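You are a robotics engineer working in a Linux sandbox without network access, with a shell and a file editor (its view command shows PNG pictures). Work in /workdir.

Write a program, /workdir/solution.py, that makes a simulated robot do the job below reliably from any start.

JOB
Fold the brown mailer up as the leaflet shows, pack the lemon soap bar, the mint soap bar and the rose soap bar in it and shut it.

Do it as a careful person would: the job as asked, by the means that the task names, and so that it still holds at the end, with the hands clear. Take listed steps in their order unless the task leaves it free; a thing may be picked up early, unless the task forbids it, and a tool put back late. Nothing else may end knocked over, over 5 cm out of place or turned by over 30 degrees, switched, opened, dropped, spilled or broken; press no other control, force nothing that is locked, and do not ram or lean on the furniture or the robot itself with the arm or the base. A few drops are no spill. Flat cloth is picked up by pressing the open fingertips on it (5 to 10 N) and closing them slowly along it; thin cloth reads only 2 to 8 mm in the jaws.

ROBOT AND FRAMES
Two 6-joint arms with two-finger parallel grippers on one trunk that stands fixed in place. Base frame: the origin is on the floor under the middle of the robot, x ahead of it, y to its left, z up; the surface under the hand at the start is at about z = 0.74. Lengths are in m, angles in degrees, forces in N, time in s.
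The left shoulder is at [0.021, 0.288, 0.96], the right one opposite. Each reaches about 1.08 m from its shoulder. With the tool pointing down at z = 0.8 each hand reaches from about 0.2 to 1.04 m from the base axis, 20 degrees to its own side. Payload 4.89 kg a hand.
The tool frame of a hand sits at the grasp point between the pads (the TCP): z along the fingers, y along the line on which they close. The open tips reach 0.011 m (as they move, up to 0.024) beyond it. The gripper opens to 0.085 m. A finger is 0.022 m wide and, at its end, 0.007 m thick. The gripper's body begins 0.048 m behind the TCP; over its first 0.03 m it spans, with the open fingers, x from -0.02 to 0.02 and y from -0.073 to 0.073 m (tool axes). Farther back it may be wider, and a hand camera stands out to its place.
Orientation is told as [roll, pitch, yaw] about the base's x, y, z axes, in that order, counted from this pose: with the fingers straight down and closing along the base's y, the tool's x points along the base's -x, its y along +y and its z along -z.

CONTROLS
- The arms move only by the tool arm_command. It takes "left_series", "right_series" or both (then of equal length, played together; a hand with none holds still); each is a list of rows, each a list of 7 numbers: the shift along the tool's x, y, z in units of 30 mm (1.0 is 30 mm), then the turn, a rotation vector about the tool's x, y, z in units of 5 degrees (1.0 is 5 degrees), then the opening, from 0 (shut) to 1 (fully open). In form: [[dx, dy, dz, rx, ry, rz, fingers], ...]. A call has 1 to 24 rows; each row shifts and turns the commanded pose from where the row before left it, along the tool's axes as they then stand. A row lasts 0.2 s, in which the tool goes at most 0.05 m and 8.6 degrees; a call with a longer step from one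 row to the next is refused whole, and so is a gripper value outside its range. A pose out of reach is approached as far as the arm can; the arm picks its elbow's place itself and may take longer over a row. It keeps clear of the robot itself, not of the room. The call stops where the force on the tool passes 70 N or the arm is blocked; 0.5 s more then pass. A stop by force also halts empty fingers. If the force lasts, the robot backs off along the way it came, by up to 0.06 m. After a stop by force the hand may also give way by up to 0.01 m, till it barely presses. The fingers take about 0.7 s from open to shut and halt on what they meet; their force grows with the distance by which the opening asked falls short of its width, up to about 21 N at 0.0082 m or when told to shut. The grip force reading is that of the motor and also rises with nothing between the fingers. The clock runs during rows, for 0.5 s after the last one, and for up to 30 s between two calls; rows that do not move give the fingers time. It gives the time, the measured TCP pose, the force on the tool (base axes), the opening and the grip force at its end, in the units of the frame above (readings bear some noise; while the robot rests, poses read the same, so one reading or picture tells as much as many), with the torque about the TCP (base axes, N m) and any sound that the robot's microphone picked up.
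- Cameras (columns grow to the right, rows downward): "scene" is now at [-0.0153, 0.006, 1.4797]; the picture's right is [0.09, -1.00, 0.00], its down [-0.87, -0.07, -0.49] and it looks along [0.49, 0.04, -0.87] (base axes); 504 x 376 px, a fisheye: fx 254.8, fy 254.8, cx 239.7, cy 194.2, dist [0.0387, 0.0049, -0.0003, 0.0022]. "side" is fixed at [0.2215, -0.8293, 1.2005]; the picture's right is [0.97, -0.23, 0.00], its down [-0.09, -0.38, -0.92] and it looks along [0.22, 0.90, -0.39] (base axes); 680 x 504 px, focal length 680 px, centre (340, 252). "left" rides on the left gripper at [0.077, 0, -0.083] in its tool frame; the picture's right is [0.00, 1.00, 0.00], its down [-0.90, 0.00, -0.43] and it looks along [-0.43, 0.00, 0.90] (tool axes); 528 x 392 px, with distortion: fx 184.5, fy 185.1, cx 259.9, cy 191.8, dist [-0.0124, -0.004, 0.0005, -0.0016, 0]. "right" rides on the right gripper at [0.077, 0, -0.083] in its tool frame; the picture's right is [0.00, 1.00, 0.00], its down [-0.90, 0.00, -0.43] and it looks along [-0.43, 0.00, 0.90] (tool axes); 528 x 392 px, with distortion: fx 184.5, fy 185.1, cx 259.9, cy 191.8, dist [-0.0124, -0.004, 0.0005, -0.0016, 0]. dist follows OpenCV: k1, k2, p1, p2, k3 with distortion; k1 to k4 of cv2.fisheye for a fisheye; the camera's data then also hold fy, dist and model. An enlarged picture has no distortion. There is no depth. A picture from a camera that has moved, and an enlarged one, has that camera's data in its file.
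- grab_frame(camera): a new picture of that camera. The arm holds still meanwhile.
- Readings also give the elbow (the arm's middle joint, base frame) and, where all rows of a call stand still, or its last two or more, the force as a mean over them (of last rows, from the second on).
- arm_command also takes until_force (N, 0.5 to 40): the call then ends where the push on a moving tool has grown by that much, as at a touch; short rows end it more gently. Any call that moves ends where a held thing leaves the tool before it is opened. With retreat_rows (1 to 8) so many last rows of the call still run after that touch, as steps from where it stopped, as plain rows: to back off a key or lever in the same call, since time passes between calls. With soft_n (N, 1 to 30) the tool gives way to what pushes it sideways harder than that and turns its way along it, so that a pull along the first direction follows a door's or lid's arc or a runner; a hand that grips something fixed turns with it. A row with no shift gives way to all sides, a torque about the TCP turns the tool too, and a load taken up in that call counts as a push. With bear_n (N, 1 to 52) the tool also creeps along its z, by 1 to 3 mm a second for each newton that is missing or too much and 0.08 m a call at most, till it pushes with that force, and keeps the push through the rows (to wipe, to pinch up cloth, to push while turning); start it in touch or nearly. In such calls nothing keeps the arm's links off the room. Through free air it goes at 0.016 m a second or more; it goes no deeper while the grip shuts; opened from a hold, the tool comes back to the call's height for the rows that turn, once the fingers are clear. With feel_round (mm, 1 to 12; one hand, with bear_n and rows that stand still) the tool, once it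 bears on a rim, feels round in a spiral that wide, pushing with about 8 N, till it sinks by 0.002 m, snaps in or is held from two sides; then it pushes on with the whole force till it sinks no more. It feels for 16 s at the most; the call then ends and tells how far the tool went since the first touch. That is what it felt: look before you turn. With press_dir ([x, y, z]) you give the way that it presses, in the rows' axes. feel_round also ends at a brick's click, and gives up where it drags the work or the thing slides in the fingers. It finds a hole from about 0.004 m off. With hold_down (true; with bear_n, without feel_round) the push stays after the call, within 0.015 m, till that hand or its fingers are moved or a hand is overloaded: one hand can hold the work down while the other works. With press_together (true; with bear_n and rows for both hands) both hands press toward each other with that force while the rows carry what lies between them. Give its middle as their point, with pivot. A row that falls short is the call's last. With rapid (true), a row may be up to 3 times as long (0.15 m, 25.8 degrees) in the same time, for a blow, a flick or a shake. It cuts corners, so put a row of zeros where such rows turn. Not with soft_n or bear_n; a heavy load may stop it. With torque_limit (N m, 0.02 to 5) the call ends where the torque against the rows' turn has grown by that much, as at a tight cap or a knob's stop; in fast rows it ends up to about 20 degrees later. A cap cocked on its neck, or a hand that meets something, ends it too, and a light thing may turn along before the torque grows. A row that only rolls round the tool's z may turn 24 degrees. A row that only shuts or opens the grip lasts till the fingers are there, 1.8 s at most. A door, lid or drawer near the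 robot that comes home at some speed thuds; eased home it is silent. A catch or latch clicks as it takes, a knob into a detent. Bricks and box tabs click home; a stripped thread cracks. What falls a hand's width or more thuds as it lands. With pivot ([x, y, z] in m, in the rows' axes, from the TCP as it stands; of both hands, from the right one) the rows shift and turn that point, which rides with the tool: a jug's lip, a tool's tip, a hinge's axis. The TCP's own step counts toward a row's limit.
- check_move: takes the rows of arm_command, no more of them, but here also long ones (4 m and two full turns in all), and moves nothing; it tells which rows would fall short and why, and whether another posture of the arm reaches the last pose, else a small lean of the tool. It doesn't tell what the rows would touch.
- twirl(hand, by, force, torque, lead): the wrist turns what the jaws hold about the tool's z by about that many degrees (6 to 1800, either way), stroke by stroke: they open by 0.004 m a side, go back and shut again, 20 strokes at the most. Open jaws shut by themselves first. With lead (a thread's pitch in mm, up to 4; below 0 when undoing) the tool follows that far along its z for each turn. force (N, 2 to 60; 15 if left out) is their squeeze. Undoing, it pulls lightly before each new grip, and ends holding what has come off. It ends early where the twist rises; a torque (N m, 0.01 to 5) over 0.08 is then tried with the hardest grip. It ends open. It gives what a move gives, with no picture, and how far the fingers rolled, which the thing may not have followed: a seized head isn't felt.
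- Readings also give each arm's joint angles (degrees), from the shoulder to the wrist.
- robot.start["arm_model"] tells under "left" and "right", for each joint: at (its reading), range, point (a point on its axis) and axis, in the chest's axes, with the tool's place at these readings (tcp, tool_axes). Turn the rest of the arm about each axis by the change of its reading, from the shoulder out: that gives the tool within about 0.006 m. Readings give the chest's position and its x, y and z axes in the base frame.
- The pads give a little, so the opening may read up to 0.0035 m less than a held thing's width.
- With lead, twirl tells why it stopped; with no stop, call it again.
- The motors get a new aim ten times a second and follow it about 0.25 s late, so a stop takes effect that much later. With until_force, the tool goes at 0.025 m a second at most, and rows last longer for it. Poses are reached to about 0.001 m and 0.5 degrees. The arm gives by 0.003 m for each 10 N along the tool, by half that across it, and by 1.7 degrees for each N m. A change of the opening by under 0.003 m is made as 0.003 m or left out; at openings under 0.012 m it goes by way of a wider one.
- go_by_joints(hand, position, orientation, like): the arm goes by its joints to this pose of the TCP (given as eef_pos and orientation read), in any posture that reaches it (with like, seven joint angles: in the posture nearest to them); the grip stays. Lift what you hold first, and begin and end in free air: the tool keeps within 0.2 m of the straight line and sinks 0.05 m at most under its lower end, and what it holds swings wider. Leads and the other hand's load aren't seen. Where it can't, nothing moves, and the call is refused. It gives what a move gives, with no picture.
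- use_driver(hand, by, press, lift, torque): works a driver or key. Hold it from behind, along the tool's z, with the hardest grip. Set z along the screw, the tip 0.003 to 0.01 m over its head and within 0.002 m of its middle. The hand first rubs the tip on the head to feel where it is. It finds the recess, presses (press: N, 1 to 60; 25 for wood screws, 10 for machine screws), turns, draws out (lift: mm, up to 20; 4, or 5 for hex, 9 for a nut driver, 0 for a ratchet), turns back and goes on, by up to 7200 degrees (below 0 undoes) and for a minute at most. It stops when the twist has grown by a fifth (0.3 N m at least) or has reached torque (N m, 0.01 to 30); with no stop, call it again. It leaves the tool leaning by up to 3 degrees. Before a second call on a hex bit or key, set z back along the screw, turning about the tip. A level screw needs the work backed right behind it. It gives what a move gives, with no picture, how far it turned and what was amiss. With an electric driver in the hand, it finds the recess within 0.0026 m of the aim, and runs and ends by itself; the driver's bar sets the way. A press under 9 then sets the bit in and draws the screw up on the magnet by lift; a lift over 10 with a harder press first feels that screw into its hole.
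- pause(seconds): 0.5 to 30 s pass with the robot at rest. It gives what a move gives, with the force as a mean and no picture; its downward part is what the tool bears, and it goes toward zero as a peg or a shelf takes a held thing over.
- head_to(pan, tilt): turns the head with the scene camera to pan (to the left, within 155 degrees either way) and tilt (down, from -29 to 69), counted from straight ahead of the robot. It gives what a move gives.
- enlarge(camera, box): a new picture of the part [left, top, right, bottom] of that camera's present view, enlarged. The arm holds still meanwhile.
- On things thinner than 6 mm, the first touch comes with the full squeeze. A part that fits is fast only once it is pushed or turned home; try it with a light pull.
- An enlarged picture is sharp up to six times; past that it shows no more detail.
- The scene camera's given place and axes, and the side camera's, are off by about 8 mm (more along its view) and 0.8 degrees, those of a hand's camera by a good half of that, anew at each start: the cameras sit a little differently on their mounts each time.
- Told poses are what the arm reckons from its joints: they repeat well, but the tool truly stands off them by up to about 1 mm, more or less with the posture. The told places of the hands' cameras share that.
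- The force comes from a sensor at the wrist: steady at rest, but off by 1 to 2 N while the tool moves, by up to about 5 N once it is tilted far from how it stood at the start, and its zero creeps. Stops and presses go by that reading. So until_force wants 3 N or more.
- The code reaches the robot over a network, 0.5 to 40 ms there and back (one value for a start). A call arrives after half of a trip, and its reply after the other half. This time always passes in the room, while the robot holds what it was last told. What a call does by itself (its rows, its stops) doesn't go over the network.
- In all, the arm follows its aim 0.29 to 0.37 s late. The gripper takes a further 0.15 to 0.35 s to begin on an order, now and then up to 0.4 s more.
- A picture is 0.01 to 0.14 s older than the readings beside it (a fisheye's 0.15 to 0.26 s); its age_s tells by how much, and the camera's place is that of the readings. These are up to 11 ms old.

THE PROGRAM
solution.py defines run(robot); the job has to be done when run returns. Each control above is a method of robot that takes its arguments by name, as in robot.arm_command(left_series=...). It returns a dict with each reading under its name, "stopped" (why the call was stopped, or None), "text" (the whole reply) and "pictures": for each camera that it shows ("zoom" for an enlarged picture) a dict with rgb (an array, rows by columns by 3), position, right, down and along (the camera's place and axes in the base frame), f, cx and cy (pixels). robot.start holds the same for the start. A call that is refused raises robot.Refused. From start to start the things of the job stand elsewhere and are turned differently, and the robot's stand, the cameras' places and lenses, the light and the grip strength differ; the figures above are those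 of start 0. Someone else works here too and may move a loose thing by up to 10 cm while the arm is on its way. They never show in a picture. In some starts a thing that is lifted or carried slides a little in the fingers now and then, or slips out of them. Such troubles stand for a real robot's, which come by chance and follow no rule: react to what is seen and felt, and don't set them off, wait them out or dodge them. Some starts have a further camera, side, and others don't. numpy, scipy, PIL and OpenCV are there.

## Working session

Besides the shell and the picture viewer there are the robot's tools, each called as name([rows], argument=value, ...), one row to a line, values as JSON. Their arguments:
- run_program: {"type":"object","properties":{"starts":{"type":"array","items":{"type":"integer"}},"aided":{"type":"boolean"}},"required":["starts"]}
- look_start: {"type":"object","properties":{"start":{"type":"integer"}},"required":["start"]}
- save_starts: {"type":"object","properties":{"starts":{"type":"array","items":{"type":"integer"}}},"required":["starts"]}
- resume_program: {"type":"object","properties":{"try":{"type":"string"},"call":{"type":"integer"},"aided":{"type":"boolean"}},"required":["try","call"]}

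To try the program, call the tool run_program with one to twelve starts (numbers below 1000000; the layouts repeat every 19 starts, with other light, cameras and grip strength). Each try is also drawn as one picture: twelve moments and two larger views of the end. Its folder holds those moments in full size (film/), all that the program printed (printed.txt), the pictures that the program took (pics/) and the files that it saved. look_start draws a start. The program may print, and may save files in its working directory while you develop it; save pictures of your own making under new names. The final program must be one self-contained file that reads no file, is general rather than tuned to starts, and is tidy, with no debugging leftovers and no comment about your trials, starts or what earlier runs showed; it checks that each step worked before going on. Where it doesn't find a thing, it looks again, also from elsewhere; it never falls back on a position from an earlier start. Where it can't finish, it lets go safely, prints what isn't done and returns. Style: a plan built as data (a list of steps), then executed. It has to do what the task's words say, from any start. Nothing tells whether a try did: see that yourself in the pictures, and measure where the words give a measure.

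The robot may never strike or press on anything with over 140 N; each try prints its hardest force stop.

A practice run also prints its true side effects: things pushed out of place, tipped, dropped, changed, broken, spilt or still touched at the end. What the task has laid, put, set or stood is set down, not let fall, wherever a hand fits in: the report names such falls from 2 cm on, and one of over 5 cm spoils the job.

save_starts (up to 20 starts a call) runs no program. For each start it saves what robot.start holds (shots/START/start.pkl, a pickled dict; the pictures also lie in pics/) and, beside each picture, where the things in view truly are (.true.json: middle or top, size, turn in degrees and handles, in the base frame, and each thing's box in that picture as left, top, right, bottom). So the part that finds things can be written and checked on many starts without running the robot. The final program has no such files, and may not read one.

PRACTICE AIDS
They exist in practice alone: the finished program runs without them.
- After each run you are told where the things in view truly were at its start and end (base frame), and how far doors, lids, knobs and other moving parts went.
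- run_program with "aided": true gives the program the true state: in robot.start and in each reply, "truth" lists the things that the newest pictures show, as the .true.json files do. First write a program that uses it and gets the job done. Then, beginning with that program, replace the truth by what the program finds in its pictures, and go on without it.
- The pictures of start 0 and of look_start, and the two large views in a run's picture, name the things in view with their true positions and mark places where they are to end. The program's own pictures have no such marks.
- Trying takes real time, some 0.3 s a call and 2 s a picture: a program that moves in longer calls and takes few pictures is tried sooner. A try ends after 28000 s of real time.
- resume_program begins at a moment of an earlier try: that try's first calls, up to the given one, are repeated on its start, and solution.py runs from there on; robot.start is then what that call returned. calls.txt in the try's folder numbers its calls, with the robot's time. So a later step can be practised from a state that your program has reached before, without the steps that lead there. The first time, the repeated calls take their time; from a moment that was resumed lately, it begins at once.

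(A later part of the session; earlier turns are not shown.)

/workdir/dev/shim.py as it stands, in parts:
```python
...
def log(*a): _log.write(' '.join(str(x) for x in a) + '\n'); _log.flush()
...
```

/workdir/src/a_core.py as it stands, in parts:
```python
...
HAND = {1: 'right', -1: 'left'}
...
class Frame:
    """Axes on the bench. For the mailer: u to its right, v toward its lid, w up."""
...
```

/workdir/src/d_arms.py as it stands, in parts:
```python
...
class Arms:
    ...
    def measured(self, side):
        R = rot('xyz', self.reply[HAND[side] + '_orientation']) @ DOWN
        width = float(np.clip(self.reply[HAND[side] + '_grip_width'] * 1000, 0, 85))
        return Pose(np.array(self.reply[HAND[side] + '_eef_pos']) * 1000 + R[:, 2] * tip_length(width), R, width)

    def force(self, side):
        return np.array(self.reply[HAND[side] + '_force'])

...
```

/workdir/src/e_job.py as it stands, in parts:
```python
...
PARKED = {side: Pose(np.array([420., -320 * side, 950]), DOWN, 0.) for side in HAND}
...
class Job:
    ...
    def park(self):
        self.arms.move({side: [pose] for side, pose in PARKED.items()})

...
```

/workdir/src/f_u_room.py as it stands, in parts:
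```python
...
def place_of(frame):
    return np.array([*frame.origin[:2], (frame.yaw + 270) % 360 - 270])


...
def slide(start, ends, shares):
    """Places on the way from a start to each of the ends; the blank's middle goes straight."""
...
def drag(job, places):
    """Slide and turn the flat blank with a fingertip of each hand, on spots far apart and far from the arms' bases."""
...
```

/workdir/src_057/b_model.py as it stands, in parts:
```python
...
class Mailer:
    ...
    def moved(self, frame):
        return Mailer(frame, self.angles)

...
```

```bash
cd /workdir; sed -n '/^== 12/,/^== 13/p;/^== 15/,/^== 16/p' runs/063_start4/log.txt | cut -c1-200
```

```text
== 12 pack the lemon soap bar (call 219, 478 s)
  fit 220 share 0.89 at [397.7  73.9 -82.7] err [ 0.1 -0.  -0.3] l6 tf-4 rlw-1 llw-1 0.1s
  carry -1 (42.0, -10) yaw -180 [[-119, 261, 86, -180], [-119, 261, 86, -180], [-180, -25, 86, -180], [-165, -15, 86, -82]] tight 0 0.1s
 221 l -131.9,263.0,78.5 F -0,0,-1 w64.4 | 
  bar 223 lemon 0.23 at [-120.9  259.9   85.7] err [0. 2. 3.]
  carry -1 (42.0, -10) yaw -177 [[-120, 259, 86, -177], [-120, 259, 86, -177], [-180, -25, 86, -177], [-165, -15, 86, -82]] tight 1 0.1s
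 224 l -128.4,259.4,51.8 F -0,1,-0 w64.4 | 
 225 l -120.8,258.7,7.1 F -0,-0,-1 w64.4 | 
 226 l -121.1,259.5,8.2 F -1,-0,-2 w42.0 | lemo(-120,260,12/86)
 228 l -164.9,-16.0,86.3 F -0,-0,-1 w42.0 | BW=89 M-0.1,-17.2/11.6 lemo(-164,-16,90/-0)
 229 l -25.8,2.7,86.5 F -1,1,-2 w42.0 | M125.6,-17.8/1.4 lemo(-25,3,91/-0)
   (230 stopped in row 3 (left hand): the force on the tool changed by as much as w)
 230 l -24.9,3.7,27.0 F -0,0,-0 w42.0 | L=8 M125.6,-18.0/0.9 lemo(-25,4,26/-0/t1)
 231 l -195.0,-27.0,101.7 F 0,1,-2 w42.0 | lemo(-195,-26,101/-0/t1)
 232 l -196.1,-26.4,26.9 F 0,1,-1 w42.0 | lemo(-195,-26,26/-0/t1)
   (233 stopped in row 7 (left hand): the force on the tool changed by as much as w)
 233 l -195.9,-26.4,10.2 F 0,1,0 w42.0 | lemo(-195,-26,9/-0/t1)
!! Trouble while trying to pack the lemon soap bar: the lemon bar does not go down into the mailer
  fit 237 share 0.12 at [384.3  28.1 -82.6] err [81.9  1.2  0.6] l-27 tf0 rlw-1 llw0 0.1s
  fit 240 share 0.85 at [395.4 -52.9 -81.8] err [ 0.2  0.6 -0.2] l8 tf-4 rlw-1 llw0 0.1s
  fit 241 share 0.85 at [395.6 -52.8 -81.8] err [ 0.2  0.5 -0.2] l8 tf-4 rlw-1 llw0 0.1s
  carry -1 (42.0, -10) yaw -83 [[-320, -1, 36, -82], [-260, -1, 36, -82], [-260, -25, 36, -82], [-165, -14, 86, -81]] tight 1365 0.1s
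 242 l -320.8,-14.6,79.8 F -0,0,-1 w64.1 | M0.2,-0.1/-0.2
  bar 244 lemon 0.26 at [-321.6   -2.7    0.8] err [-0.1  1.1  1. ]
  carry -1 (42.0, -10) yaw -81 [[-321, -2, 36, -81], [-260, -2, 36, -81], [-260, -25, 36, -81], [-165, -14, 86, -81]] tight 1455 0.1s
 245 l -321.5,-10.5,52.4 F -0,0,-1 w64.1 | 
 246 l -321.2,-3.1,8.6 F -0,0,-1 w64.1 | 
 247 l -321.2,-3.5,8.8 F -0,1,-2 w42.3 | 
 248 l -164.7,-15.8,87.2 F -0,1,-2 w42.3 | lemo(-164,-16,90/-1)
 249 l -25.8,4.1,87.7 F -0,0,-2 w42.3 | lemo(-26,3,90/-1)
 250 l -25.9,3.5,11.0 F 0,1,-1 w42.3 | lemo(-26,3,13/-1)
 251 l -25.9,3.5,35.5 F -0,0,-1 w47.3 | 
 252 l -15.9,4.0,41.2 F -0,-0,-2 | M-0.9,-0.2/0.0 lemo(-50,3,11/-0)
  bar 256 lemon 0.22 at [-51.    3.3   0.8] err [0.6 1.2 1. ]
== 13 pack the mint soap bar (call 257, 546 s)
== 15 fold the right lid wing in (call 291, 612 s)
 292 l -102.0,-22.1,88.8 F -1,-0,-1 | M0.0,-0.4/-0.3
 293 l -96.5,-22.1,75.7 F -0,-0,-1 | 
 294 l -96.3,-21.9,63.6 F -1,-2,12 | 
  fit 295 share 0.63 at [395.3 -52.1 -81.9] err [-0.1 -0.4 -0.1] l8 tf-4 rlw-2 llw1 0.1s
 296 r 126.9,99.5,108.0 F 0,-0,-1 w47.3 | M-0.2,0.7/0.4
 297 r 84.6,38.2,107.9 F 1,1,-1 w47.3 | L=13 M3.1,-19.7/-12.1 RLW=9 lemo(-46,-6,11/-12) mint(57,-33,12/-11) rose(4,-21,11/-13)
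 298 r 68.5,37.4,107.8 F 1,0,-0 w37.2 | M2.8,-21.0/-13.1 RLW=11
 299 r 55.4,42.8,108.4 F 1,0,-2 w23.2 | L=9 RLW=8
 301 r 201.3,-20.0,180.9 F -1,-1,-0 | M4.1,-23.4/-14.3 RLW=6 mint(57,-38,11/-13) rose(4,-25,11/-15)
  fit 304 share 0.89 at [372.8 -58.9 -96.1] err [0.1 0.2 0.1] l10 tf-4 rlw90 llw-0 0.1s
  gauge right lid wing 10 M0.1,0.2/0.1
!! Trouble while trying to fold the right lid wing in: the right lid wing stands at 10 degrees instead of 88
  fit 308 share 0.91 at [372.6 -58.9 -96.2] err [0.1 0.4 0.2] l10 tf-4 rlw7 llw-0 0.1s
 309 l -102.2,-22.3,89.0 F -0,-0,-1 | 
 310 l -96.5,-21.4,75.4 F -0,-0,-1 | 
 311 l -96.6,-21.3,63.8 F 1,-2,14 | 
  fit 312 share 0.70 at [372.8 -58.9 -96.3] err [0.5 0.  0. ] l10 tf-15 rlw7 llw1 0.1s
 313 r 127.9,100.9,107.9 F -0,-1,-2 w47.3 | lemo(-52,4,11/-1)
 314 r 85.3,38.9,107.9 F 2,1,-1 w47.3 | M0.6,-1.4/-0.8 RLW=95 mint(56,-3,14/0/t1)
 315 r 69.4,37.4,107.5 F 1,-1,-2 w37.2 | RLW=128
 316 r 56.2,42.4,107.3 F 1,-1,-1 w23.5 | L=4 M-0.1,-0.1/0.3 RLW=151
 318 r 202.0,-20.6,180.1 F -1,-0,-0 | RLW=89 mint(55,0,11/1)
  fit 321 share 0.94 at [373.5 -58.4 -95.8] err [ 0.6 -0.4 -0.2] l5 tf-3 rlw89 llw-1 0.1s
  gauge right lid wing 88 M0.6,-0.4/-0.2
== 16 fold the left lid wing in (call 321, 700 s)
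```

```bash
cd /workdir; sed -n '/^== 1 /,/^== 2 /p' runs/063_start13/log.txt | grep -v '  bar ' | cut -c1-170
```

```text
== 1 make room round the blank (call 33, 45 s)
  next [408.9   1.9  -4. ] cost now 5338 z 740.3 edge 198
 34 r -125.5,1.0,40.9 F 0,0,1 l 104.8,169.9,40.3 F 0,-0,0 | 
 35 r -125.8,0.2,12.3 F 1,0,0 l 104.6,170.2,12.1 F 0,0,0 | 
 36 r -125.0,0.2,2.6 F -2,-0,14 l 104.5,170.0,2.3 F -2,2,14 | 
 37 r -113.1,52.1,2.5 F 4,-0,13 l 168.2,82.8,1.9 F -5,6,15 | M-3.7,-7.5/-23.3
 39 r 32.4,-320.7,209.3 F -0,1,0 l -11.4,317.2,209.3 F -1,-0,0 | M1.0,5.2/7.0
  fit 40 share 0.92 at [409.9   6.8   2.7] err [0.5 0.2 0.3]  0.1s
  next [400.7   3.  -29.9] cost now 18516 z 740.3 edge 198
  carry 1 (42.0, -10) yaw -24 [[155, -179, 36, -24], [178, -216, 36, -24]] tight 9 0.0s
 43 r 149.9,-190.5,80.0 F -0,0,0 w63.6 | M0.4,0.2/0.2
  carry 1 (42.0, -10) yaw -27 [[158, -180, 36, -27], [178, -216, 36, -27]] tight 7 0.0s
 46 r 154.7,-187.2,53.3 F -0,1,1 w63.6 | 
 47 r 158.4,-179.6,7.9 F 0,1,0 w63.6 | 
 48 r 158.9,-179.9,8.9 F 0,0,-0 w42.1 | mint(158,-181,11/-29)
 49 r 177.7,-216.9,37.4 F 0,1,-1 w42.1 | mint(177,-218,39/-29)
 50 r 177.7,-216.7,26.7 F 0,-0,0 w42.1 | mint(177,-218,28/-29)
 51 r 177.8,-216.6,7.4 F 0,0,0 w42.1 | mint(177,-218,9/-29)
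  fit 54 share 0.92 at [410.6   6.9   2.8] err [-0.3  0.1  0.2]  0.1s
  next [401.2   3.1 -29.8] cost now 17822 z 740.3 edge 198
 57 r -45.8,-82.5,40.3 F -0,1,1 l 104.6,169.5,40.4 F 0,-0,1 | M-0.6,-0.0/0.1
 58 r -45.4,-83.2,12.5 F -0,1,1 l 104.6,170.1,12.3 F 0,-0,0 | 
 59 r -45.7,-83.0,2.4 F -2,-1,14 l 104.8,170.2,2.3 F -3,1,13 | 
 60 r -91.4,-49.8,2.5 F 2,-4,16 l 170.4,84.9,2.1 F -3,6,13 | M-2.8,-1.8/-23.7
 62 r 176.3,-272.2,209.1 F -1,0,0 l -141.4,283.0,210.0 F 0,0,0 | M5.5,5.2/8.8
  fit 63 share 0.92 at [407.4   5.  -21.6] err [1.1 0.4 0.6]  0.1s
  next [377.8   8.2 -46. ] cost now 42243 z 740.3 edge 198
 66 r 193.8,0.2,41.5 F -1,1,0 l 45.0,234.7,40.3 F 0,0,1 | M0.2,0.0/0.3
 67 r 194.0,0.1,13.1 F 0,1,0 l 44.9,234.6,12.6 F -0,0,2 | 
 68 r 194.5,0.4,2.7 F -2,-1,10 l 45.1,234.7,2.2 F -3,-0,12 | 
 69 r 150.4,-86.4,2.7 F 3,4,12 l 109.2,189.0,2.3 F -3,5,13 | M-17.1,-10.5/-19.6
 71 r 265.2,-197.4,208.8 F -0,0,0 l -195.4,245.9,209.9 F 0,0,-0 | M10.5,1.6/4.0
  fit 72 share 0.97 at [386.9   1.4 -41.6] err [-0.7 -0.2 -0.4]  0.1s
  next [366.5  37.7 -68.3] cost now 98288 z 740.3 edge 198
 75 r 193.5,-0.1,40.1 F -0,0,1 l 45.0,234.9,41.3 F -0,0,1 | M-0.2,0.1/0.1
 76 r 194.0,0.4,12.5 F -0,1,0 l 45.2,234.8,12.9 F 0,0,0 | 
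 77 r 193.9,0.7,2.6 F -2,-2,12 l 45.4,235.1,2.5 F -2,-1,9 | 
 78 r 136.1,-72.6,2.7 F 3,4,11 l 106.3,204.8,2.4 F -2,2,8 | M-26.1,7.9/-21.0
 80 r 352.2,-82.6,209.7 F -1,0,-0 l -242.5,152.5,210.0 F -0,1,0 | M14.0,0.1/5.3
  fit 81 share 0.99 at [371.9  25.  -62.8] err [ 0.2 -0.2 -0.2]  0.1s
  next [340.  30. -95.] cost now 42718 z 740.3 edge 198
  carry 1 (42.0, -10) yaw -69 [[220, -108, 36, -69], [270, 14, 36, -69]] tight 0 0.0s
 84 r 218.5,-122.1,79.6 F -0,-0,0 w64.4 | M0.6,0.1/-0.1
  carry 1 (42.0, -10) yaw -72 [[224, -108, 36, -72], [270, 14, 36, -72]] tight 0 0.0s
 87 r 222.8,-116.6,53.4 F 0,-0,1 w64.4 | 
 88 r 223.1,-108.6,8.3 F -0,-0,1 w64.4 | 
 89 r 224.1,-108.3,8.8 F -0,0,-1 w42.1 | rose(224,-109,11/-9)
 90 r 270.0,14.1,38.0 F 0,-1,-1 w42.1 | rose(270,13,40/-9)
 91 r 269.7,13.4,27.1 F -0,0,0 w42.1 | rose(269,12,29/-9)
 92 r 269.6,13.8,7.9 F -0,-0,0 w42.1 | rose(270,13,9/-9)
  fit 95 share 0.99 at [372.2  24.9 -62.8] err [-0.  -0.4 -0.2]  0.1s
  next [340.  10. -90.] cost now 43131 z 740.3 edge 198
 98 r 44.2,-83.9,40.6 F -0,0,0 l -105.0,169.4,41.6 F 0,-0,1 | 
 99 r 44.2,-84.2,13.1 F -1,0,0 l -105.1,168.9,13.7 F 0,1,0 | 
 100 r 44.0,-84.0,2.5 F 0,-3,14 l -105.1,169.0,2.4 F -1,-1,11 | 
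   (101 stopped in row 15 (right hand): the force on the tool passed its limit at 7)
!! Trouble while trying to make room round the blank: stopped in row 15 (right hand): the force on the tool passed its limit at 70 N (the readings are from after the stop
 103 r 11.3,-130.5,260.3 F -0,0,-1 | M3.5,-20.7/-18.2
  fit 107 share 0.09 at [362.5  16.5 -69.6] err [  1.6  -8.2 -11.4]  0.1s
  fit 110 share 0.97 at [355.1  12.8 -81.2] err [0.6 0.1 0.2]  0.1s
  next [340.  10. -90.] cost now 1697 z 740.3 edge 198
 111 r 44.0,-83.8,40.6 F -1,0,0 l -104.8,169.6,40.4 F 0,0,0 | M0.6,0.1/0.1
 112 r 44.6,-83.1,13.1 F -1,-0,0 l -104.6,169.4,12.4 F 0,1,1 | 
 113 r 44.4,-83.2,2.7 F 1,-2,14 l -104.3,169.5,2.3 F -1,-2,14 | 
 114 r 32.2,-102.7,2.5 F 3,3,14 l -78.6,169.8,2.1 F -6,2,15 | M1.5,-9.4/-6.5
 115 r 31.9,-104.9,150.8 F -1,-0,-0 l -77.6,168.1,150.0 F 0,-0,0 | M1.9,-10.4/-6.6
 116 r 329.9,78.8,210.0 F -1,-0,-0 l -308.9,78.4,209.3 F -0,0,0 | M0.8,4.9/2.0
  fit 117 share 0.98 at [345.    9.9 -88. ] err [ 0.7 -0.1  0. ]  0.1s
  next None cost now 253 z 740.3 edge 198
 120 r 332.2,62.4,210.2 F -1,-0,0 l -306.2,84.0,209.2 F 0,0,0 | M0.7,-0.1/0.0
== 2 fold the front wall up (call 120, 220 s)
```

```bash
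cd /workdir; sed -n '/^== 1 /,/^== 3 /p' runs/063_start18/log.txt | grep -v '  bar .*lemon' | cut -c1-170; cat dev/ik.py
```

```text
== 1 make room round the blank (call 33, 47 s)
  next [ 350.   70. -100.] cost now 15407 z 739.5 edge 198
  carry 1 (42.0, -10) yaw -120 [[136, 260, 36, -120], [151, 318, 36, -120]] tight 0 0.0s
 34 r 135.1,248.6,79.7 F -0,-1,1 w64.4 | 
  bar 36 mint 0.31 at [137.  261.7  -7.4] err [ 0.   0.6 -1. ]
  carry 1 (42.0, -10) yaw -120 [[136, 261, 36, -120], [151, 318, 36, -120]] tight 0 0.0s
 37 r 135.9,254.8,53.3 F -1,-1,0 w64.4 | mint(161,253,9/-5)
 38 r 137.5,262.5,8.8 F -1,-1,1 w64.4 | mint(213,233,8/1)
 39 r 137.5,262.1,8.3 F -1,-1,-1 w34.4 | 
!! Trouble while trying to make room round the blank: the mint bar is not between the fingers
  fit 44 share 0.95 at [ 336.   144.4 -112.6] err [-0.2  1.   0.1]  0.1s
  next [ 350.   70. -100.] cost now 15353 z 739.5 edge 198
  carry 1 (42.0, -10) yaw -60 [[251, 104, 36, -60], [252, 195, 36, -60]] tight 0 0.0s
 45 r 260.6,98.4,79.8 F -1,-1,0 w64.4 | 
  bar 47 rose 0.34 at [253.  107.4  52.6] err [-1.   0.6  1. ]
  carry 1 (42.0, -10) yaw -60 [[253, 107, 36, -60], [252, 195, 36, -60]] tight 0 0.0s
 48 r 259.0,103.5,52.8 F -0,-1,1 w64.4 | 
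 49 r 252.7,107.8,8.1 F -1,-1,1 w64.4 | 
 50 r 253.0,109.2,8.9 F -1,-1,-0 w42.0 | rose(254,108,11/53)
 51 r 251.9,197.0,37.5 F -1,-2,-1 w42.0 | rose(253,196,40/53)
 52 r 251.9,197.3,26.6 F -1,-1,-0 w42.0 | rose(253,196,29/53)
   (53 stopped in row 4 (right hand): the force on the tool changed by as much as )
 53 r 251.5,197.6,23.2 F -0,-1,1 w42.0 | rose(252,197,25/53)
 54 r 262.4,187.5,260.0 F -1,-1,-1 w64.0 | rose(253,194,19/52/t20)
  fit 56 share 0.95 at [ 336.   144.5 -112.5] err [-0.1  1.   0.1]  0.1s
  bar 58 mint 0.12 at [211.7 230.8  -1.5] err [-2.   1.5 -2. ]
  bar 58 rose 0.17 at [251.2 193.1  52.5] err [0.  2.5 1. ]
  next [ 350.   70. -100.] cost now 15349 z 739.5 edge 198
 59 r 125.8,-0.9,40.5 F -0,0,1 l -104.6,170.5,40.3 F -0,0,1 | 
 60 r 125.4,-1.0,11.9 F 0,-0,1 l -104.7,170.2,12.3 F -0,0,0 | 
 61 r 125.3,-1.0,2.6 F 3,-1,16 l -104.8,170.3,3.4 F 0,-3,15 | 
 62 r 182.7,66.4,2.5 F -7,-5,13 l -75.7,186.0,3.5 F 2,0,14 | M47.8,34.7/9.6
 64 r 371.9,135.7,210.2 F -0,-0,0 l -258.2,25.8,210.8 F 0,-0,-0 | M-16.7,-3.9/-2.9
  fit 65 share 0.98 at [ 347.8   87.3 -102.8] err [-0.1  1.3 -0.1]  0.1s
  bar 67 mint 0.10 at [195.7 167.7 -11.2] err [-2.   0.3 -2. ]
  bar 67 rose 0.21 at [228.2 123.8  42.8] err [0.  1.3 1. ]
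  next [ 350.   70. -100.] cost now 925 z 739.5 edge 198
 68 r 125.4,-0.7,40.4 F -0,-1,1 l -104.8,170.3,40.7 F 0,0,0 | M-0.0,1.6/0.1
 69 r 125.2,-0.8,12.2 F -0,0,1 l -104.9,170.3,12.6 F -0,-0,1 | 
 70 r 124.8,-0.3,2.6 F 2,-1,17 l -104.7,170.5,3.4 F -0,-3,15 | 
 71 r 138.4,10.2,2.5 F -4,-6,16 l -99.0,172.4,3.3 F -6,1,15 | M11.7,7.2/2.2
 72 r 141.1,10.9,150.2 F -1,-0,-0 l -96.7,171.3,150.1 F 0,0,-0 | M13.7,7.1/2.5
 73 r 371.8,135.4,210.1 F 0,0,0 l -257.5,25.5,210.1 F 0,0,-0 | M-2.8,1.6/-0.4
  fit 74 share 0.98 at [ 350.3   72.4 -100.4] err [-0.3  1.8  0.1]  0.1s
  bar 76 mint 0.12 at [187.1 154.2 -13.6] err [-2.   1.4 -2. ]
  bar 76 rose 0.21 at [219.8 109.4  40.4] err [0.  0.4 1. ]
  next None cost now 90 z 739.5 edge 198
 77 r 373.1,138.6,210.1 F -0,-0,-0 l -255.2,23.5,210.0 F 0,0,-0 | M-0.3,1.8/0.1
== 2 fold the front wall up (call 77, 136 s)
 78 l 18.5,28.2,35.3 F 0,-0,1 | 
 79 l 18.5,28.3,12.0 F -0,-0,1 | 
 80 l 18.4,28.0,5.9 F -2,-11,43 | 
  fit 81 share 0.94 at [ 350.2   72.8 -100.5] err [0.1 1.6 0.2]  0.1s
 83 r 27.8,-112.3,11.0 F -1,0,0 | 
   (84 stopped in row 6 (right hand): the force on the tool changed by as much as )
 85 l 18.9,28.9,5.8 F -2,-12,46 | 
 85 r 27.3,-112.1,3.7 F 0,-0,0 | 
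 86 r 28.8,-112.8,15.3 F 0,0,-1 | 
  level 0.2
 87 r 28.6,-122.7,0.7 F 1,-4,3 | 
 88 r 28.6,-122.4,5.4 F 1,-4,-1 | FW=4
 89 r 29.5,-112.0,32.2 F 3,-12,2 | FW=30 M0.5,5.0/0.5
 90 r 28.1,-129.1,4.6 F 0,1,0 | FW=10
 91 r 27.8,-20.1,20.0 F -1,-1,0 | 
 94 l -39.0,40.8,148.9 F 0,-0,0 | M-0.0,3.8/0.4
  fit 96 share 0.70 at [ 352.6   72.2 -100.1] err [-0.4  1.4  0. ]  0.1s
  gauge front wall 10 M-0.4,1.4/0.0
!! Trouble while trying to fold the front wall up: the front wall stands at 10 degrees instead of 88
  fit 100 share 0.98 at [ 352.4   72.4 -100.2] err [-0.2  1.7  0.1]  0.1s
 101 l 18.2,28.3,33.5 F 0,-0,1 | 
 102 l 18.5,28.0,10.5 F 0,-0,0 | 
 103 l 18.4,28.0,5.8 F -2,-12,47 | 
  fit 104 share 0.92 at [ 352.4   72.1 -100.1] err [-0.3  1.6  0.2]  0.1s
 106 r 27.5,-112.9,10.6 F 0,0,2 | FW=7
   (107 stopped in row 6 (right hand): the force on the tool changed by as much as )
 108 l 17.8,28.9,5.7 F -2,-9,46 | FW=1 M-0.4,2.6/0.2
 108 r 27.6,-112.8,4.4 F -0,1,2 | 
 109 r 28.8,-113.1,14.7 F 0,0,-0 | FW=6
  level 0.9
 110 r 28.6,-122.6,0.7 F 1,-5,3 | 
 111 r 28.8,-121.8,5.3 F 0,-3,-1 | FW=10
 112 r 28.8,-110.0,32.2 F -1,-6,0 | FW=37
 113 r 28.5,-129.1,4.6 F 1,0,1 | FW=15
 114 r 28.1,-22.3,26.2 F 3,-11,17 | FW=145 LFE=-19 M-0.4,3.5/0.2 RFE=-19
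 116 r 150.7,-61.1,168.9 F -1,0,-0 | FW=88 LFE=-17 RFE=-17
  fit 119 share 0.98 at [ 354.6   72.1 -100. ] err [-0.1  1.5  0.1]  0.1s
  gauge front wall 88 M-0.1,1.5/0.1
== 3 raise the back wall and the lid (call 119, 240 s)
import pickle, numpy as np, sys
from scipy.spatial.transform import Rotation as Rot
exec(open('/workdir/dev/a_core.py').read())
AM = pickle.load(open('/workdir/shots/0/start.pkl', 'rb'))['arm_model']
IDX = [0, 1, 3, 4, 5, 6]
def fk(hand, q):
    m = AM[hand]; R = np.eye(3); t = np.zeros(3); P, A = [], []
    for i, a in zip(IDX, q):
        p, ax = np.array(m['point'][i]) * 1000 + [0, 0, 960], np.array(m['axis'][i])
        P.append(R @ p + t); A.append(R @ ax)
        Ri = Rot.from_rotvec(ax * np.radians(a - m['at'][i])).as_matrix()
        t = R @ (p - Ri @ p) + t; R = R @ Ri
    return R @ (np.array(m['tcp']) * 1000 + [0, 0, 960]) + t, R @ np.array(m['tool_axes']).T, np.array(P), np.array(A)
def ik(hand, pose, q):
    q = np.array(q, float); goal = tcp_of(pose)
    for _ in range(60):
        p, R, P, A = fk(hand, q)
        e = np.r_[(goal - p) / 300, Rot.from_matrix(pose.R @ R.T).as_rotvec()]
        if np.abs(e).max() < 1e-4: break
        J = np.vstack([np.cross(A, p - P).T / 300, A.T])
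        q += np.degrees(np.clip(J.T @ np.linalg.solve(J @ J.T + 1e-5 * np.eye(6), e), -.2, .2))
    return q, np.abs(e).max()
def home(hand): return [AM[hand]['at'][i] for i in IDX]
def trace(hand, poses, q=None, show=True):
    q = home(hand) if q is None else q; out = []
    p, R, _, _ = fk(hand, q); a = Pose(p + R[:, 2] * tip_length(poses[0].width), R, poses[0].width)
    for b in poses:
        for c in Arms.between(a, b, 5): q, err = ik(hand, c, q)
        a = b; P = fk(hand, q)[2]; wc = tcp_of(b) - b.R[:, 2] * 242
        out.append((q.copy(), np.hypot(*(wc[:2] - P[0][:2]))))
        if show: print(np.round(q), 'd=%.0f' % out[-1][1], 'wc', np.round(wc), 'w1', np.round(P[3]), '' if err < 1e-3 else 'FAIL')
    return out
```

```bash
cd /workdir; for k in 1 4 6 10 13; do echo "-- $k"; sed -n '/^== 2 /,/^== 3 /p' runs/063_start$k/log.txt | grep -v 'fit\|stopped\|gauge\|==' | sed -n '3p;5p;8,13p' | cut -c1-120; done; for k in 1 4 6 10 13 18; do echo "-- flap $k"; sed -n '/^== 3 /,/^== 4 /p' runs/063_start$k/log.txt | grep -v 'fit\|stopped\|gauge\|==' | sed -n '3p;8,13p' | cut -c1-120; done
```

```text
-- 1
 60 l 18.4,27.9,4.8 F -2,-9,37 | 
 65 l 18.3,28.2,4.9 F -2,-11,41 | 
  level 0.2
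 67 r 28.0,-123.3,0.8 F 2,-13,5 | M0.3,2.1/0.0
 68 r 28.3,-122.7,4.5 F 0,-10,-0 | FW=3
 69 r 28.4,-112.8,33.5 F 3,-13,3 | FW=31 M0.7,3.6/0.2
 70 r 27.9,-127.4,4.1 F -0,-1,1 | FW=11
 71 r 28.1,-21.1,26.1 F 5,-12,19 | FW=146 LFE=-21 RFE=-21
-- 4
 46 l 17.9,27.7,4.5 F -4,-10,37 | 
 51 l 17.4,28.8,4.6 F -4,-11,41 | 
  level 0.2
 53 r 28.2,-123.3,0.3 F -0,-9,3 | 
 54 r 28.6,-122.6,4.9 F -0,-6,-2 | FW=4 M0.6,2.7/0.2
 55 r 28.8,-112.6,32.8 F 2,-12,1 | FW=31 M0.9,4.2/0.2
 56 r 27.8,-128.3,4.3 F -0,-0,-0 | FW=11
 57 r 27.7,-21.9,26.1 F 2,-11,15 | FW=144 LFE=-18 RFE=-18
-- 6
 46 r -18.6,28.4,5.0 F 4,-9,40 | 
 51 r -18.4,29.4,4.9 F 5,-7,43 | M-0.4,1.0/0.1
  level 0.1
 53 l -27.8,-124.2,0.5 F 1,-11,4 | 
 54 l -27.9,-123.6,4.2 F -1,-10,-0 | FW=3
 55 l -28.4,-113.6,33.8 F -2,-14,4 | FW=32 M-0.9,2.7/-0.2
 56 l -27.8,-128.4,4.3 F 0,0,1 | FW=12
 57 l -27.3,-21.7,26.5 F -3,-11,17 | FW=145 LFE=-20 RFE=-20
-- 10
 46 l 17.7,27.9,5.2 F -3,-12,39 | 
 51 l 18.1,30.1,5.0 F -4,-4,38 | M-0.1,1.4/-0.0
  level 0.3
 53 r 28.3,-124.2,0.7 F 1,-10,5 | 
 54 r 28.3,-123.6,4.0 F 0,-9,-1 | FW=3
 55 r 28.5,-114.2,33.9 F 1,-15,5 | FW=32
 56 r 27.9,-128.5,4.0 F 0,-0,0 | FW=12
 57 r 28.4,-21.9,26.7 F 4,-13,16 | FW=145 LFE=-20 RFE=-20
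-- 13
 123 l 19.1,27.8,4.9 F -2,-9,38 | 
 128 l 19.3,28.6,4.7 F 1,-7,40 | 
  level 0.3
 130 r 27.8,-124.1,0.6 F -0,-13,6 | M0.8,0.9/0.3
 131 r 28.6,-123.2,4.6 F -1,-10,-1 | FW=3
 132 r 28.7,-113.5,34.0 F 1,-14,3 | FW=32 M1.1,2.6/0.6
 133 r 28.2,-127.8,3.7 F -1,-0,1 | FW=12
 134 r 27.9,-21.7,26.3 F 1,-12,17 | FW=145 LFE=-20 RFE=-20
-- flap 1
 79 r 20.1,132.6,5.1 F 1,-5,35 | 
 85 l 9.9,266.4,15.0 F -0,0,-0 | 
  level -0.5
 86 l 10.0,276.7,0.4 F 0,9,0 | 
 87 l 9.9,276.4,4.9 F 0,9,-1 | TF=5
 88 l 10.0,266.8,32.0 F -1,10,2 | TF=34
 89 l 10.2,283.0,3.9 F -2,2,1 | TF=8
-- flap 4
 65 r 19.2,131.1,5.2 F 2,-6,26 | 
 71 l 9.8,265.6,14.5 F 0,0,-0 | 
  level -1.2
 72 l 10.2,277.8,-0.2 F 2,11,2 | 
 73 l 10.2,277.6,4.8 F 1,10,-1 | TF=5
 74 l 10.2,267.4,31.7 F 1,11,2 | TF=35
 75 l 9.5,281.6,2.4 F 0,1,1 | TF=5
-- flap 6
 65 r 20.2,131.9,4.9 F 3,-4,33 | 
 71 l 9.8,265.5,14.8 F -0,0,-1 | 
  level -0.3
 72 l 9.9,276.8,0.5 F 1,10,-1 | 
 73 l 9.9,276.5,6.3 F 1,9,-1 | TF=6
 74 l 10.0,266.4,32.6 F -1,10,2 | TF=35
 75 l 9.9,281.4,4.3 F -0,-0,1 | TF=6
-- flap 10
 65 r 20.8,130.8,5.2 F 3,-6,26 | 
 71 l 9.9,266.6,15.1 F -1,1,-0 | 
  level -0.3
 72 l 10.8,277.6,0.6 F 1,8,2 | 
 73 l 11.3,277.3,4.8 F 1,9,-1 | TF=4
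 74 l 10.8,267.1,32.1 F -1,11,3 | TF=34
 75 l 10.9,281.9,4.0 F -1,0,1 | TF=6
-- flap 13
 142 r 19.2,132.5,5.2 F 3,-4,31 | M0.9,0.8/0.3
 148 l 9.8,266.4,15.4 F -0,1,0 | 
  level -0.7
 149 l 9.3,276.7,0.2 F -1,8,2 | 
 150 l 9.3,276.9,4.6 F -2,8,-1 | TF=4
 151 l 9.6,267.2,31.2 F -1,11,1 | TF=33
 152 l 9.5,282.7,4.1 F -1,2,1 | TF=7
-- flap 18
 122 r 19.5,130.7,5.2 F 2,-6,30 | 
 128 l 9.9,265.2,14.9 F -0,0,-1 | 
  level 1.0
 129 l 9.8,277.3,1.4 F 0,10,-0 | 
 130 l 9.7,276.9,6.4 F 1,10,-1 | TF=5
 131 l 9.8,266.3,34.2 F -0,11,2 | TF=36
 132 l 9.6,281.0,5.6 F -0,1,1 | TF=7
```

```bash
cd /workdir; for k in 1 4 6 13 18; do for s in 10 11; do echo "-- $k $s"; sed -n "/^== $s /,/^== $((s+1)) /p" runs/063_start$k/log.txt | grep -v 'fit\|stopped\|gauge\|==' | sed -n '3p;8,12p' | cut -c1-120; done; done | head -70;  sed -n "/^== 11 /,/^== 12 /p" runs/063_start1/log.txt | cut -c1-150
```

```text
-- 1 10
 183 l -22.3,0.3,4.9 F -1,-3,24 | 
 189 r 216.9,-11.4,15.3 F -0,-0,1 | 
  level -0.3
 190 r 233.8,-11.5,0.4 F 10,-2,5 | 
 191 r 194.5,-11.0,60.1 F 5,-2,7 | RIW=59 RWT=8
 192 r 242.6,-11.4,19.4 F 0,-0,1 | RIW=27 RWT=1
-- 1 11
 209 r 20.7,2.3,4.7 F 4,-4,28 | 
  level -0.3
 216 l -233.3,-12.4,0.1 F -6,0,4 | 
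 217 l -195.0,-12.4,60.2 F -4,-1,4 | LIW=56 LWT=10
 218 l -242.9,-12.3,19.7 F 0,1,0 | LIW=25 LWT=1
 219 l -242.6,-12.1,3.4 F 1,1,-1 | 
-- 4 10
 169 l -21.4,1.3,4.2 F -2,-3,23 | 
 175 r 217.3,-12.7,14.7 F -1,-1,-0 | 
  level -0.3
 176 r 233.4,-11.6,0.1 F 7,-0,4 | 
 177 r 194.7,-11.6,60.2 F 3,1,5 | RIW=56 RWT=11
 178 r 242.9,-11.5,19.4 F -0,-0,0 | RIW=25 RWT=1
-- 4 11
 195 r 21.3,0.4,4.6 F 3,-5,25 | 
  level -0.7
 202 l -232.9,-12.5,-0.3 F -8,0,3 | M-0.1,1.0/0.0
 203 l -195.0,-12.2,59.5 F -3,-0,3 | LIW=54 LWT=12
 204 l -242.6,-12.0,19.4 F 0,0,-0 | LIW=24 LWT=1
 205 l -243.2,-12.5,3.2 F -0,0,-1 | 
-- 6 10
 169 l -20.9,0.6,4.8 F -4,-2,19 | 
  level -0.4
 176 r 233.1,-11.7,-0.1 F 9,-1,3 | 
 177 r 194.7,-12.1,60.0 F 5,-1,5 | RIW=56 RWT=10
 178 r 242.8,-11.9,19.7 F 0,0,-0 | RIW=25 RWT=1
 179 r 242.5,-11.8,3.3 F 1,0,-0 | 
-- 6 11
 194 r 20.7,-0.2,4.6 F 3,-5,29 | 
  level -0.2
 201 l -233.0,-11.6,0.3 F -8,1,3 | 
 202 l -194.3,-11.9,60.0 F -3,-0,4 | LIW=56 LWT=10
 203 l -242.8,-12.0,19.7 F -0,-1,0 | LIW=25 LWT=1
 204 l -242.9,-11.9,3.9 F -1,1,-1 | 
-- 13 10
 246 l -22.2,1.4,4.6 F -2,-3,25 | 
  level -0.2
 253 r 234.4,-11.8,0.1 F 11,-0,5 | 
 254 r 195.3,-12.3,60.5 F 3,0,5 | RIW=58 RWT=9
 255 r 243.1,-12.0,19.5 F -1,-1,0 | RIW=26 RWT=1
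 256 r 243.4,-12.3,3.9 F -1,-1,0 | 
-- 13 11
 273 r 21.2,0.9,4.9 F 3,-4,24 | 
  level -0.4
 280 l -233.1,-12.2,-0.2 F -6,-1,3 | 
 281 l -194.8,-12.1,59.6 F -4,-0,4 | LIW=54 LWT=12
 282 l -243.2,-12.1,19.7 F -1,-1,1 | LIW=24 LWT=1 M-0.2,0.8/0.3
 283 l -244.0,-12.0,4.0 F 0,1,1 | 
-- 18 10
 226 l -21.7,1.3,5.5 F -1,-5,29 | 
  level -0.1
 233 r 233.5,-12.2,0.4 F 10,-1,5 | 
 234 r 194.4,-12.2,60.1 F 4,0,5 | M-0.4,1.9/0.1 RIW=56 RWT=10
 235 r 243.0,-12.4,20.1 F -0,0,0 | RIW=25 RWT=1
 236 r 243.0,-11.7,3.6 F -0,-0,0 | 
-- 18 11
 253 r 21.0,0.6,4.9 F 3,-3,24 | 
  level 0.5
 260 l -233.0,-11.8,0.9 F -7,-3,3 | M-0.8,1.5/0.2
 261 l -195.6,-11.7,60.9 F -2,0,3 | LIW=53 LWT=12
 262 l -243.3,-12.3,20.3 F 0,0,-0 | LIW=23 LWT=1
 263 l -243.0,-11.6,4.5 F -0,-1,0 | 
== 11 fold the left side wall up and roll it in (call 206, 455 s)
 207 r 29.7,-3.1,39.5 F -0,-1,2 | M-0.3,-0.2/0.2
 208 r 21.4,2.3,10.8 F -1,-1,2 | 
 209 r 20.7,2.3,4.7 F 4,-4,28 | 
  fit 210 share 0.88 at [347.    4.5 -92.4] err [-0.5 -0.1 -0. ] l-0 tf-2 rlw0 llw-0 0.1s
 212 l -217.0,-12.6,9.4 F 0,1,0 | 
   (213 stopped in row 6 (left hand): the force on the tool changed by as much as w)
 214 r 20.8,2.3,4.9 F 4,-2,30 | 
 214 l -216.7,-12.4,3.1 F 0,1,1 | 
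 215 l -216.7,-12.3,15.2 F -0,-0,-0 | 
  level -0.3
 216 l -233.3,-12.4,0.1 F -6,0,4 | 
 217 l -195.0,-12.4,60.2 F -4,-1,4 | LIW=56 LWT=10
 218 l -242.9,-12.3,19.7 F 0,1,0 | LIW=25 LWT=1
 219 l -242.6,-12.1,3.4 F 1,1,-1 | 
 220 l -53.7,-11.7,91.8 F -1,-0,1 | LIW=53 LWT=12
 221 l -75.3,14.2,48.6 F -1,0,0 w45.2 | LIW=117 LOW=87 LWT=9
 222 l -82.6,21.4,33.6 F 2,2,-0 w27.6 | LBE=90 LIW=140 LOW=90 LWT=12
 223 r 20.9,1.3,8.6 F -1,-0,2 | M-2.5,0.1/-0.0
 224 l -90.3,21.6,24.6 F -2,2,0 w9.1 | LIW=121 LWT=58 M-0.3,-0.4/-0.4
 225 l -89.9,21.8,20.3 F -3,1,21 w9.1 | LIW=119 LWT=60
 226 l -90.2,21.8,17.6 F -4,1,25 w9.1 | 
 227 l -90.2,21.6,15.9 F -4,1,31 w9.1 | LIW=106 LWT=74
   (228 heard: click)
 228 l -90.2,21.2,13.9 F -4,2,40 w9.6 | LIW=93 LWT=87
 229 l -90.2,20.8,12.6 F -5,3,50 w9.6 | LIW=86 LWT=94
  fit 233 share 0.85 at [346.3   5.5 -92.8] err [ 0.5 -0.2 -0.2] l1 tf-3 rlw-0 llw-0 0.1s
  gauge left outer wall 90 
== 12 pack the lemon soap bar (call 233, 502 s)
```

```bash
cd /workdir; cat dev/x1.py; cat dev/build; cat > dev/x2.py <<'E'
def before(job):
    job.mailer = job.mailer.moved(Frame(372.2, 24.9, 740.3, -62.8)); job.arms.aim = dict(PARKED)
    play = Arms.play
    def p2(self, tracks, guard):
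        if len(tracks[1]) == 15 and tracks[1][-1].tip[2] < 745:
            for a, b in ((0, 8), (8, 11), (11, 13), (13, 15)):
                play(self, {s: t[a:b] for s, t in tracks.items()}, guard)
                log('ROWS', b, [(self.measured(s).tip, self.aim[s].tip, self.force(s), np.array(self.reply[HAND[s] + '_joint angles'])) for s in HAND])
        else: play(self, tracks, guard)
    Arms.play = p2
    drag(job, slide(place_of(job.frame), np.array([340., 10, -90]), np.linspace(0, 1, 8)))
    job.park()
E
dev/build last=1 resume=runs/063_start13/s01.pkl extra=dev/x2.py
```

```text
def restore(job, S):
    job.mailer = Mailer(Frame(365., 26., S['mailer'][0][2], -100.3), S['mailer'][1])
    for n, c in S['cams'].items(): vars(job.cameras[n]).update(c)
def before(job):
    def astride(inner, outer, w, tilt=1.):
        return (inner + outer) / 2, 33 * tilt - 12, w, outer - inner, 0, 0, -36 * tilt
    job.arms.aim = {1: job.frame.pose(*astride(53, 98, 48, .8)), -1: job.frame.pose(*raised(ON_BASE.spot, -ON_BASE.depth), side=-1)}
    for key in ((57, 97, 43, .9), (62, 97, 39), (67, 97, 35), (72, 97, 32), (75, 97, 29), (78, 97, 27), (82, 97, 25)):
        try: job.arms.move({1: job.frame.path([astride(*key)]), -1: [job.arms.aim[-1]]})
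        except Trouble as t: log('FAIL', key); break
    a = job.arms.aim[-1]
    job.arms.move({-1: [a._replace(tip=a.tip + [0, 0, 250])]})
    try: job.arms.move({-1: [Pose(np.array([90., 330, 1000]), a.R, 0)]})
    except Trouble as t: log(job.arms.reply['text'][-500:])
    log(job.arms.measured(-1).tip)
    a = job.arms.aim[-1]
    try: job.arms.move({-1: [a._replace(tip=a.tip + [100, 0, 0])]})
    except Trouble as t: log(job.arms.reply['text'][-300:])
    log(job.arms.measured(-1).tip)
#!/usr/bin/env python3
"""build [final] [last=N] [resume=runs/x/sNN.pkl] [extra=file.py]"""
import sys, glob, zlib, base64, pickle, subprocess
o = dict((a.split('=', 1) + [''])[:2] for a in sys.argv[1:])
s = ''.join(open(f).read() for f in sorted(glob.glob('/workdir/src/*.py')))
if 'final' not in o:
    r = base64.b64encode(zlib.compress(open(o['resume'], 'rb').read())).decode() if 'resume' in o else ''
    if r: print('resume at call', pickle.load(open(o['resume'], 'rb'))['n'])
    s += open('/workdir/dev/shim.py').read() + 'RESUME = %r\nLAST = %s\n' % (r, o.get('last', None))
    if 'extra' in o: s += open(o['extra']).read()
compile(s, 'solution.py', 'exec'); open('/workdir/solution.py', 'w').write(s)
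subprocess.run('python3 -m pyflakes /workdir/solution.py 2>/dev/null | grep -v redefinition', shell=True)
resume at call 33
```

resume_program(try="063_start13", call=97, aided=true)

```text
start 13: the program ran to its end; ended at 186 s after 11 calls; force stops 0; side effects: none; picture: runs/064_start13/film.png
truly, at the start (base frame, m): brown mailer middle [0.41, 0.016, 0.741], turned 26.0 degrees; lemon soap bar middle [0.557, 0.284, 0.748], turned 141.0 degrees; brown mailer inside top [0.408, 0.019, 0.743], turned 26.0 degrees; mint soap bar middle [0.576, -0.167, 0.748], turned 154.0 degrees; rose soap bar middle [0.377, -0.224, 0.748], turned -70.0 degrees; filter housing middle [0.565, -0.353, 0.789], turned -90.0 degrees; silt cartridge middle [0.56, -0.435, 0.783], turned -90.0 degrees; filter housing middle [0.475, -0.353, 0.789], turned -90.0 degrees; soap parcel leaflet middle [0.738, 0.106, 0.873], turned -85.0 degrees; mineral cartridge middle [0.48, -0.435, 0.783], turned -90.0 degrees; blue button middle [0.52, 0.38, 0.747], turned -90.0 degrees; filter housing middle [0.385, -0.353, 0.789], turned -90.0 degrees; brown mailer right inner wall middle [0.583, 0.102, 0.741], turned to -0.0 degrees (shut 90.0, open 0.0); brown mailer right wall top middle [0.553, 0.087, 0.741], turned to -0.0 degrees (shut 90.0, open 0.0); red ringed valve middle [0.45, 0.38, 0.774], turned -90.0 degrees; carbon cartridge middle [0.4, -0.435, 0.783], turned -90.0 degrees
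truly, at the end (base frame, m): brown mailer middle [0.353, 0.012, 0.742], turned -83.0 degrees; lemon soap bar middle [0.557, 0.284, 0.748], turned 141.0 degrees; brown mailer inside top [0.357, 0.013, 0.743], turned -83.0 degrees; mint soap bar middle [0.597, -0.202, 0.748], turned 154.0 degrees; rose soap bar middle [0.507, -0.208, 0.748], turned -72.0 degrees; filter housing middle [0.385, -0.353, 0.789], turned -90.0 degrees; filter housing middle [0.475, -0.353, 0.789], turned -90.0 degrees; carbon cartridge middle [0.4, -0.435, 0.783], turned -90.0 degrees; red ringed valve middle [0.45, 0.38, 0.774], turned -90.0 degrees; mineral cartridge middle [0.48, -0.435, 0.783], turned -90.0 degrees; filter housing middle [0.565, -0.353, 0.789], turned -90.0 degrees; blue ringed valve middle [0.45, 0.438, 0.774], turned -90.0 degrees; spout ring middle [0.367, 0.405, 0.746], turned -90.0 degrees; blue button middle [0.52, 0.38, 0.747], turned -90.0 degrees; silt cartridge middle [0.56, -0.435, 0.783], turned -90.0 degrees; brown mailer left inner wall middle [0.33, 0.205, 0.742], turned to -0.0 degrees (shut 90.0, open 0.0)
truly, parts that move: brown mailer right inner wall turns from 90 (shut) to 0 (open) degrees: -0 at the start, -0 to 0.3 on the way, 0.2 at the end; brown mailer right wall top turns from 90 (shut) to 0 (open) degrees: -0 at the start, -0.3 to -0 on the way, -0.2 at the end; brown mailer right lid wing turns from 90 (shut) to 0 (open) degrees: 0 at the start, -0.2 to 0.1 on the way, 0.1 at the end; brown mailer back wall turns from 90 (shut) to 0 (open) degrees: -0 at the start, -0 to -0 on the way, -0 at the end; brown mailer left back ear turns from 90 (shut) to 0 (open) degrees: 0 at the start, 0 to 0.2 on the way, 0.2 at the end; brown mailer lid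 turns from 90 (shut) to 0 (open) degrees: -0 at the start, -0 to 0.1 on the way, -0 at the end; brown mailer right back ear turns from 90 (shut) to 0 (open) degrees: 0 at the start, 0 to 0.2 on the way, 0.2 at the end; brown mailer left outer wall turns from 90 (shut) to 0 (open) degrees: -0 at the start, -0 to 0.1 on the way, 0 at the end
```

```bash
cd /workdir; cat $(ls -d runs/* | tail -1)/log.txt | sed 's/array//g'
```

```text
 36 r 44.6,-84.1,40.4 F -1,0,0 l -104.3,169.0,41.2 F 0,0,0 | M0.3,-0.3/0.0 lemo(-146,283,8/24) mint(305,96,8/37) rose(269,13,8/-9)
 37 r 44.7,-84.3,12.7 F -1,0,1 l -104.5,168.6,13.4 F -0,1,0 | 
 38 r 44.6,-84.1,2.5 F 0,-2,14 l -104.3,169.0,2.3 F -2,-1,12 | 
ROWS 8 [(([285.9, -45.7, 742.8]), ([284.7, -46.1, 737.3]), ([ 2.6, -1.1, 13.2]), ([ 39. ,  19.1,   0. , 137.1, 159.3,  86.8,  39. ])), (([495.6, 159.3, 742.6]), ([495.2, 159.1, 737.3]), ([-1.5,  4.4, 11. ]), ([ 13.6,  25.3,   0. , 124.2, 150.4,  86.4,  13.7]))]
ROWS 11 [(([272.3, -42.3, 743.3]), ([271.9, -41.8, 737.3]), ([ 2.2, -3.2, 14. ]), ([ 41. ,  18.8,   0. , 137.6, 159.5,  87.5,  46.8])), (([502.9, 141.4, 742.7]), ([502.3, 141. , 737.3]), ([-0.9,  4.9,  9.2]), ([ 15.3,  26.6,   0. , 121.6, 149.1,  86.2,   9.7]))]
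ROWS 13 [(([263.8, -39.2, 743. ]), ([264.2, -38.5, 737.3]), ([ 0.6, -4.7, 14.4]), ([ 42.2,  18.7,   0. , 138. , 160.1,  87.6,  51.8])), (([506.5, 129.1, 742.8]), ([506.4, 128.3, 737.3]), ([-1.7,  5.4,  9.9]), ([ 16.6,  27.6,   0. , 119.6, 147.7,  86.3,   7.2]))]
ROWS 15 [(([256.4, -35.1, 743.1]), ([257. , -35. , 737.3]), ([ 1. , -2.9, 14.4]), ([ 43.7,  18.8,   0. , 138. , 160.4,  88.2,  57. ])), (([510.9, 115.6, 742.8]), ([510. , 115. , 737.3]), ([-1.5,  6.1, 11.8]), ([ 17.9,  28.6,   0. , 117.7, 146.7,  86.3,   4.8]))]
 42 r 0.4,-130.4,2.8 F 3,-0,14 l -17.2,164.8,2.5 F -6,1,12 | M2.2,-22.7/-20.5
 44 r 330.6,78.4,209.9 F -1,0,-0 l -309.4,78.8,210.6 F 0,-0,0 | M-2.3,13.3/7.0
ALL 
END 186.0
```

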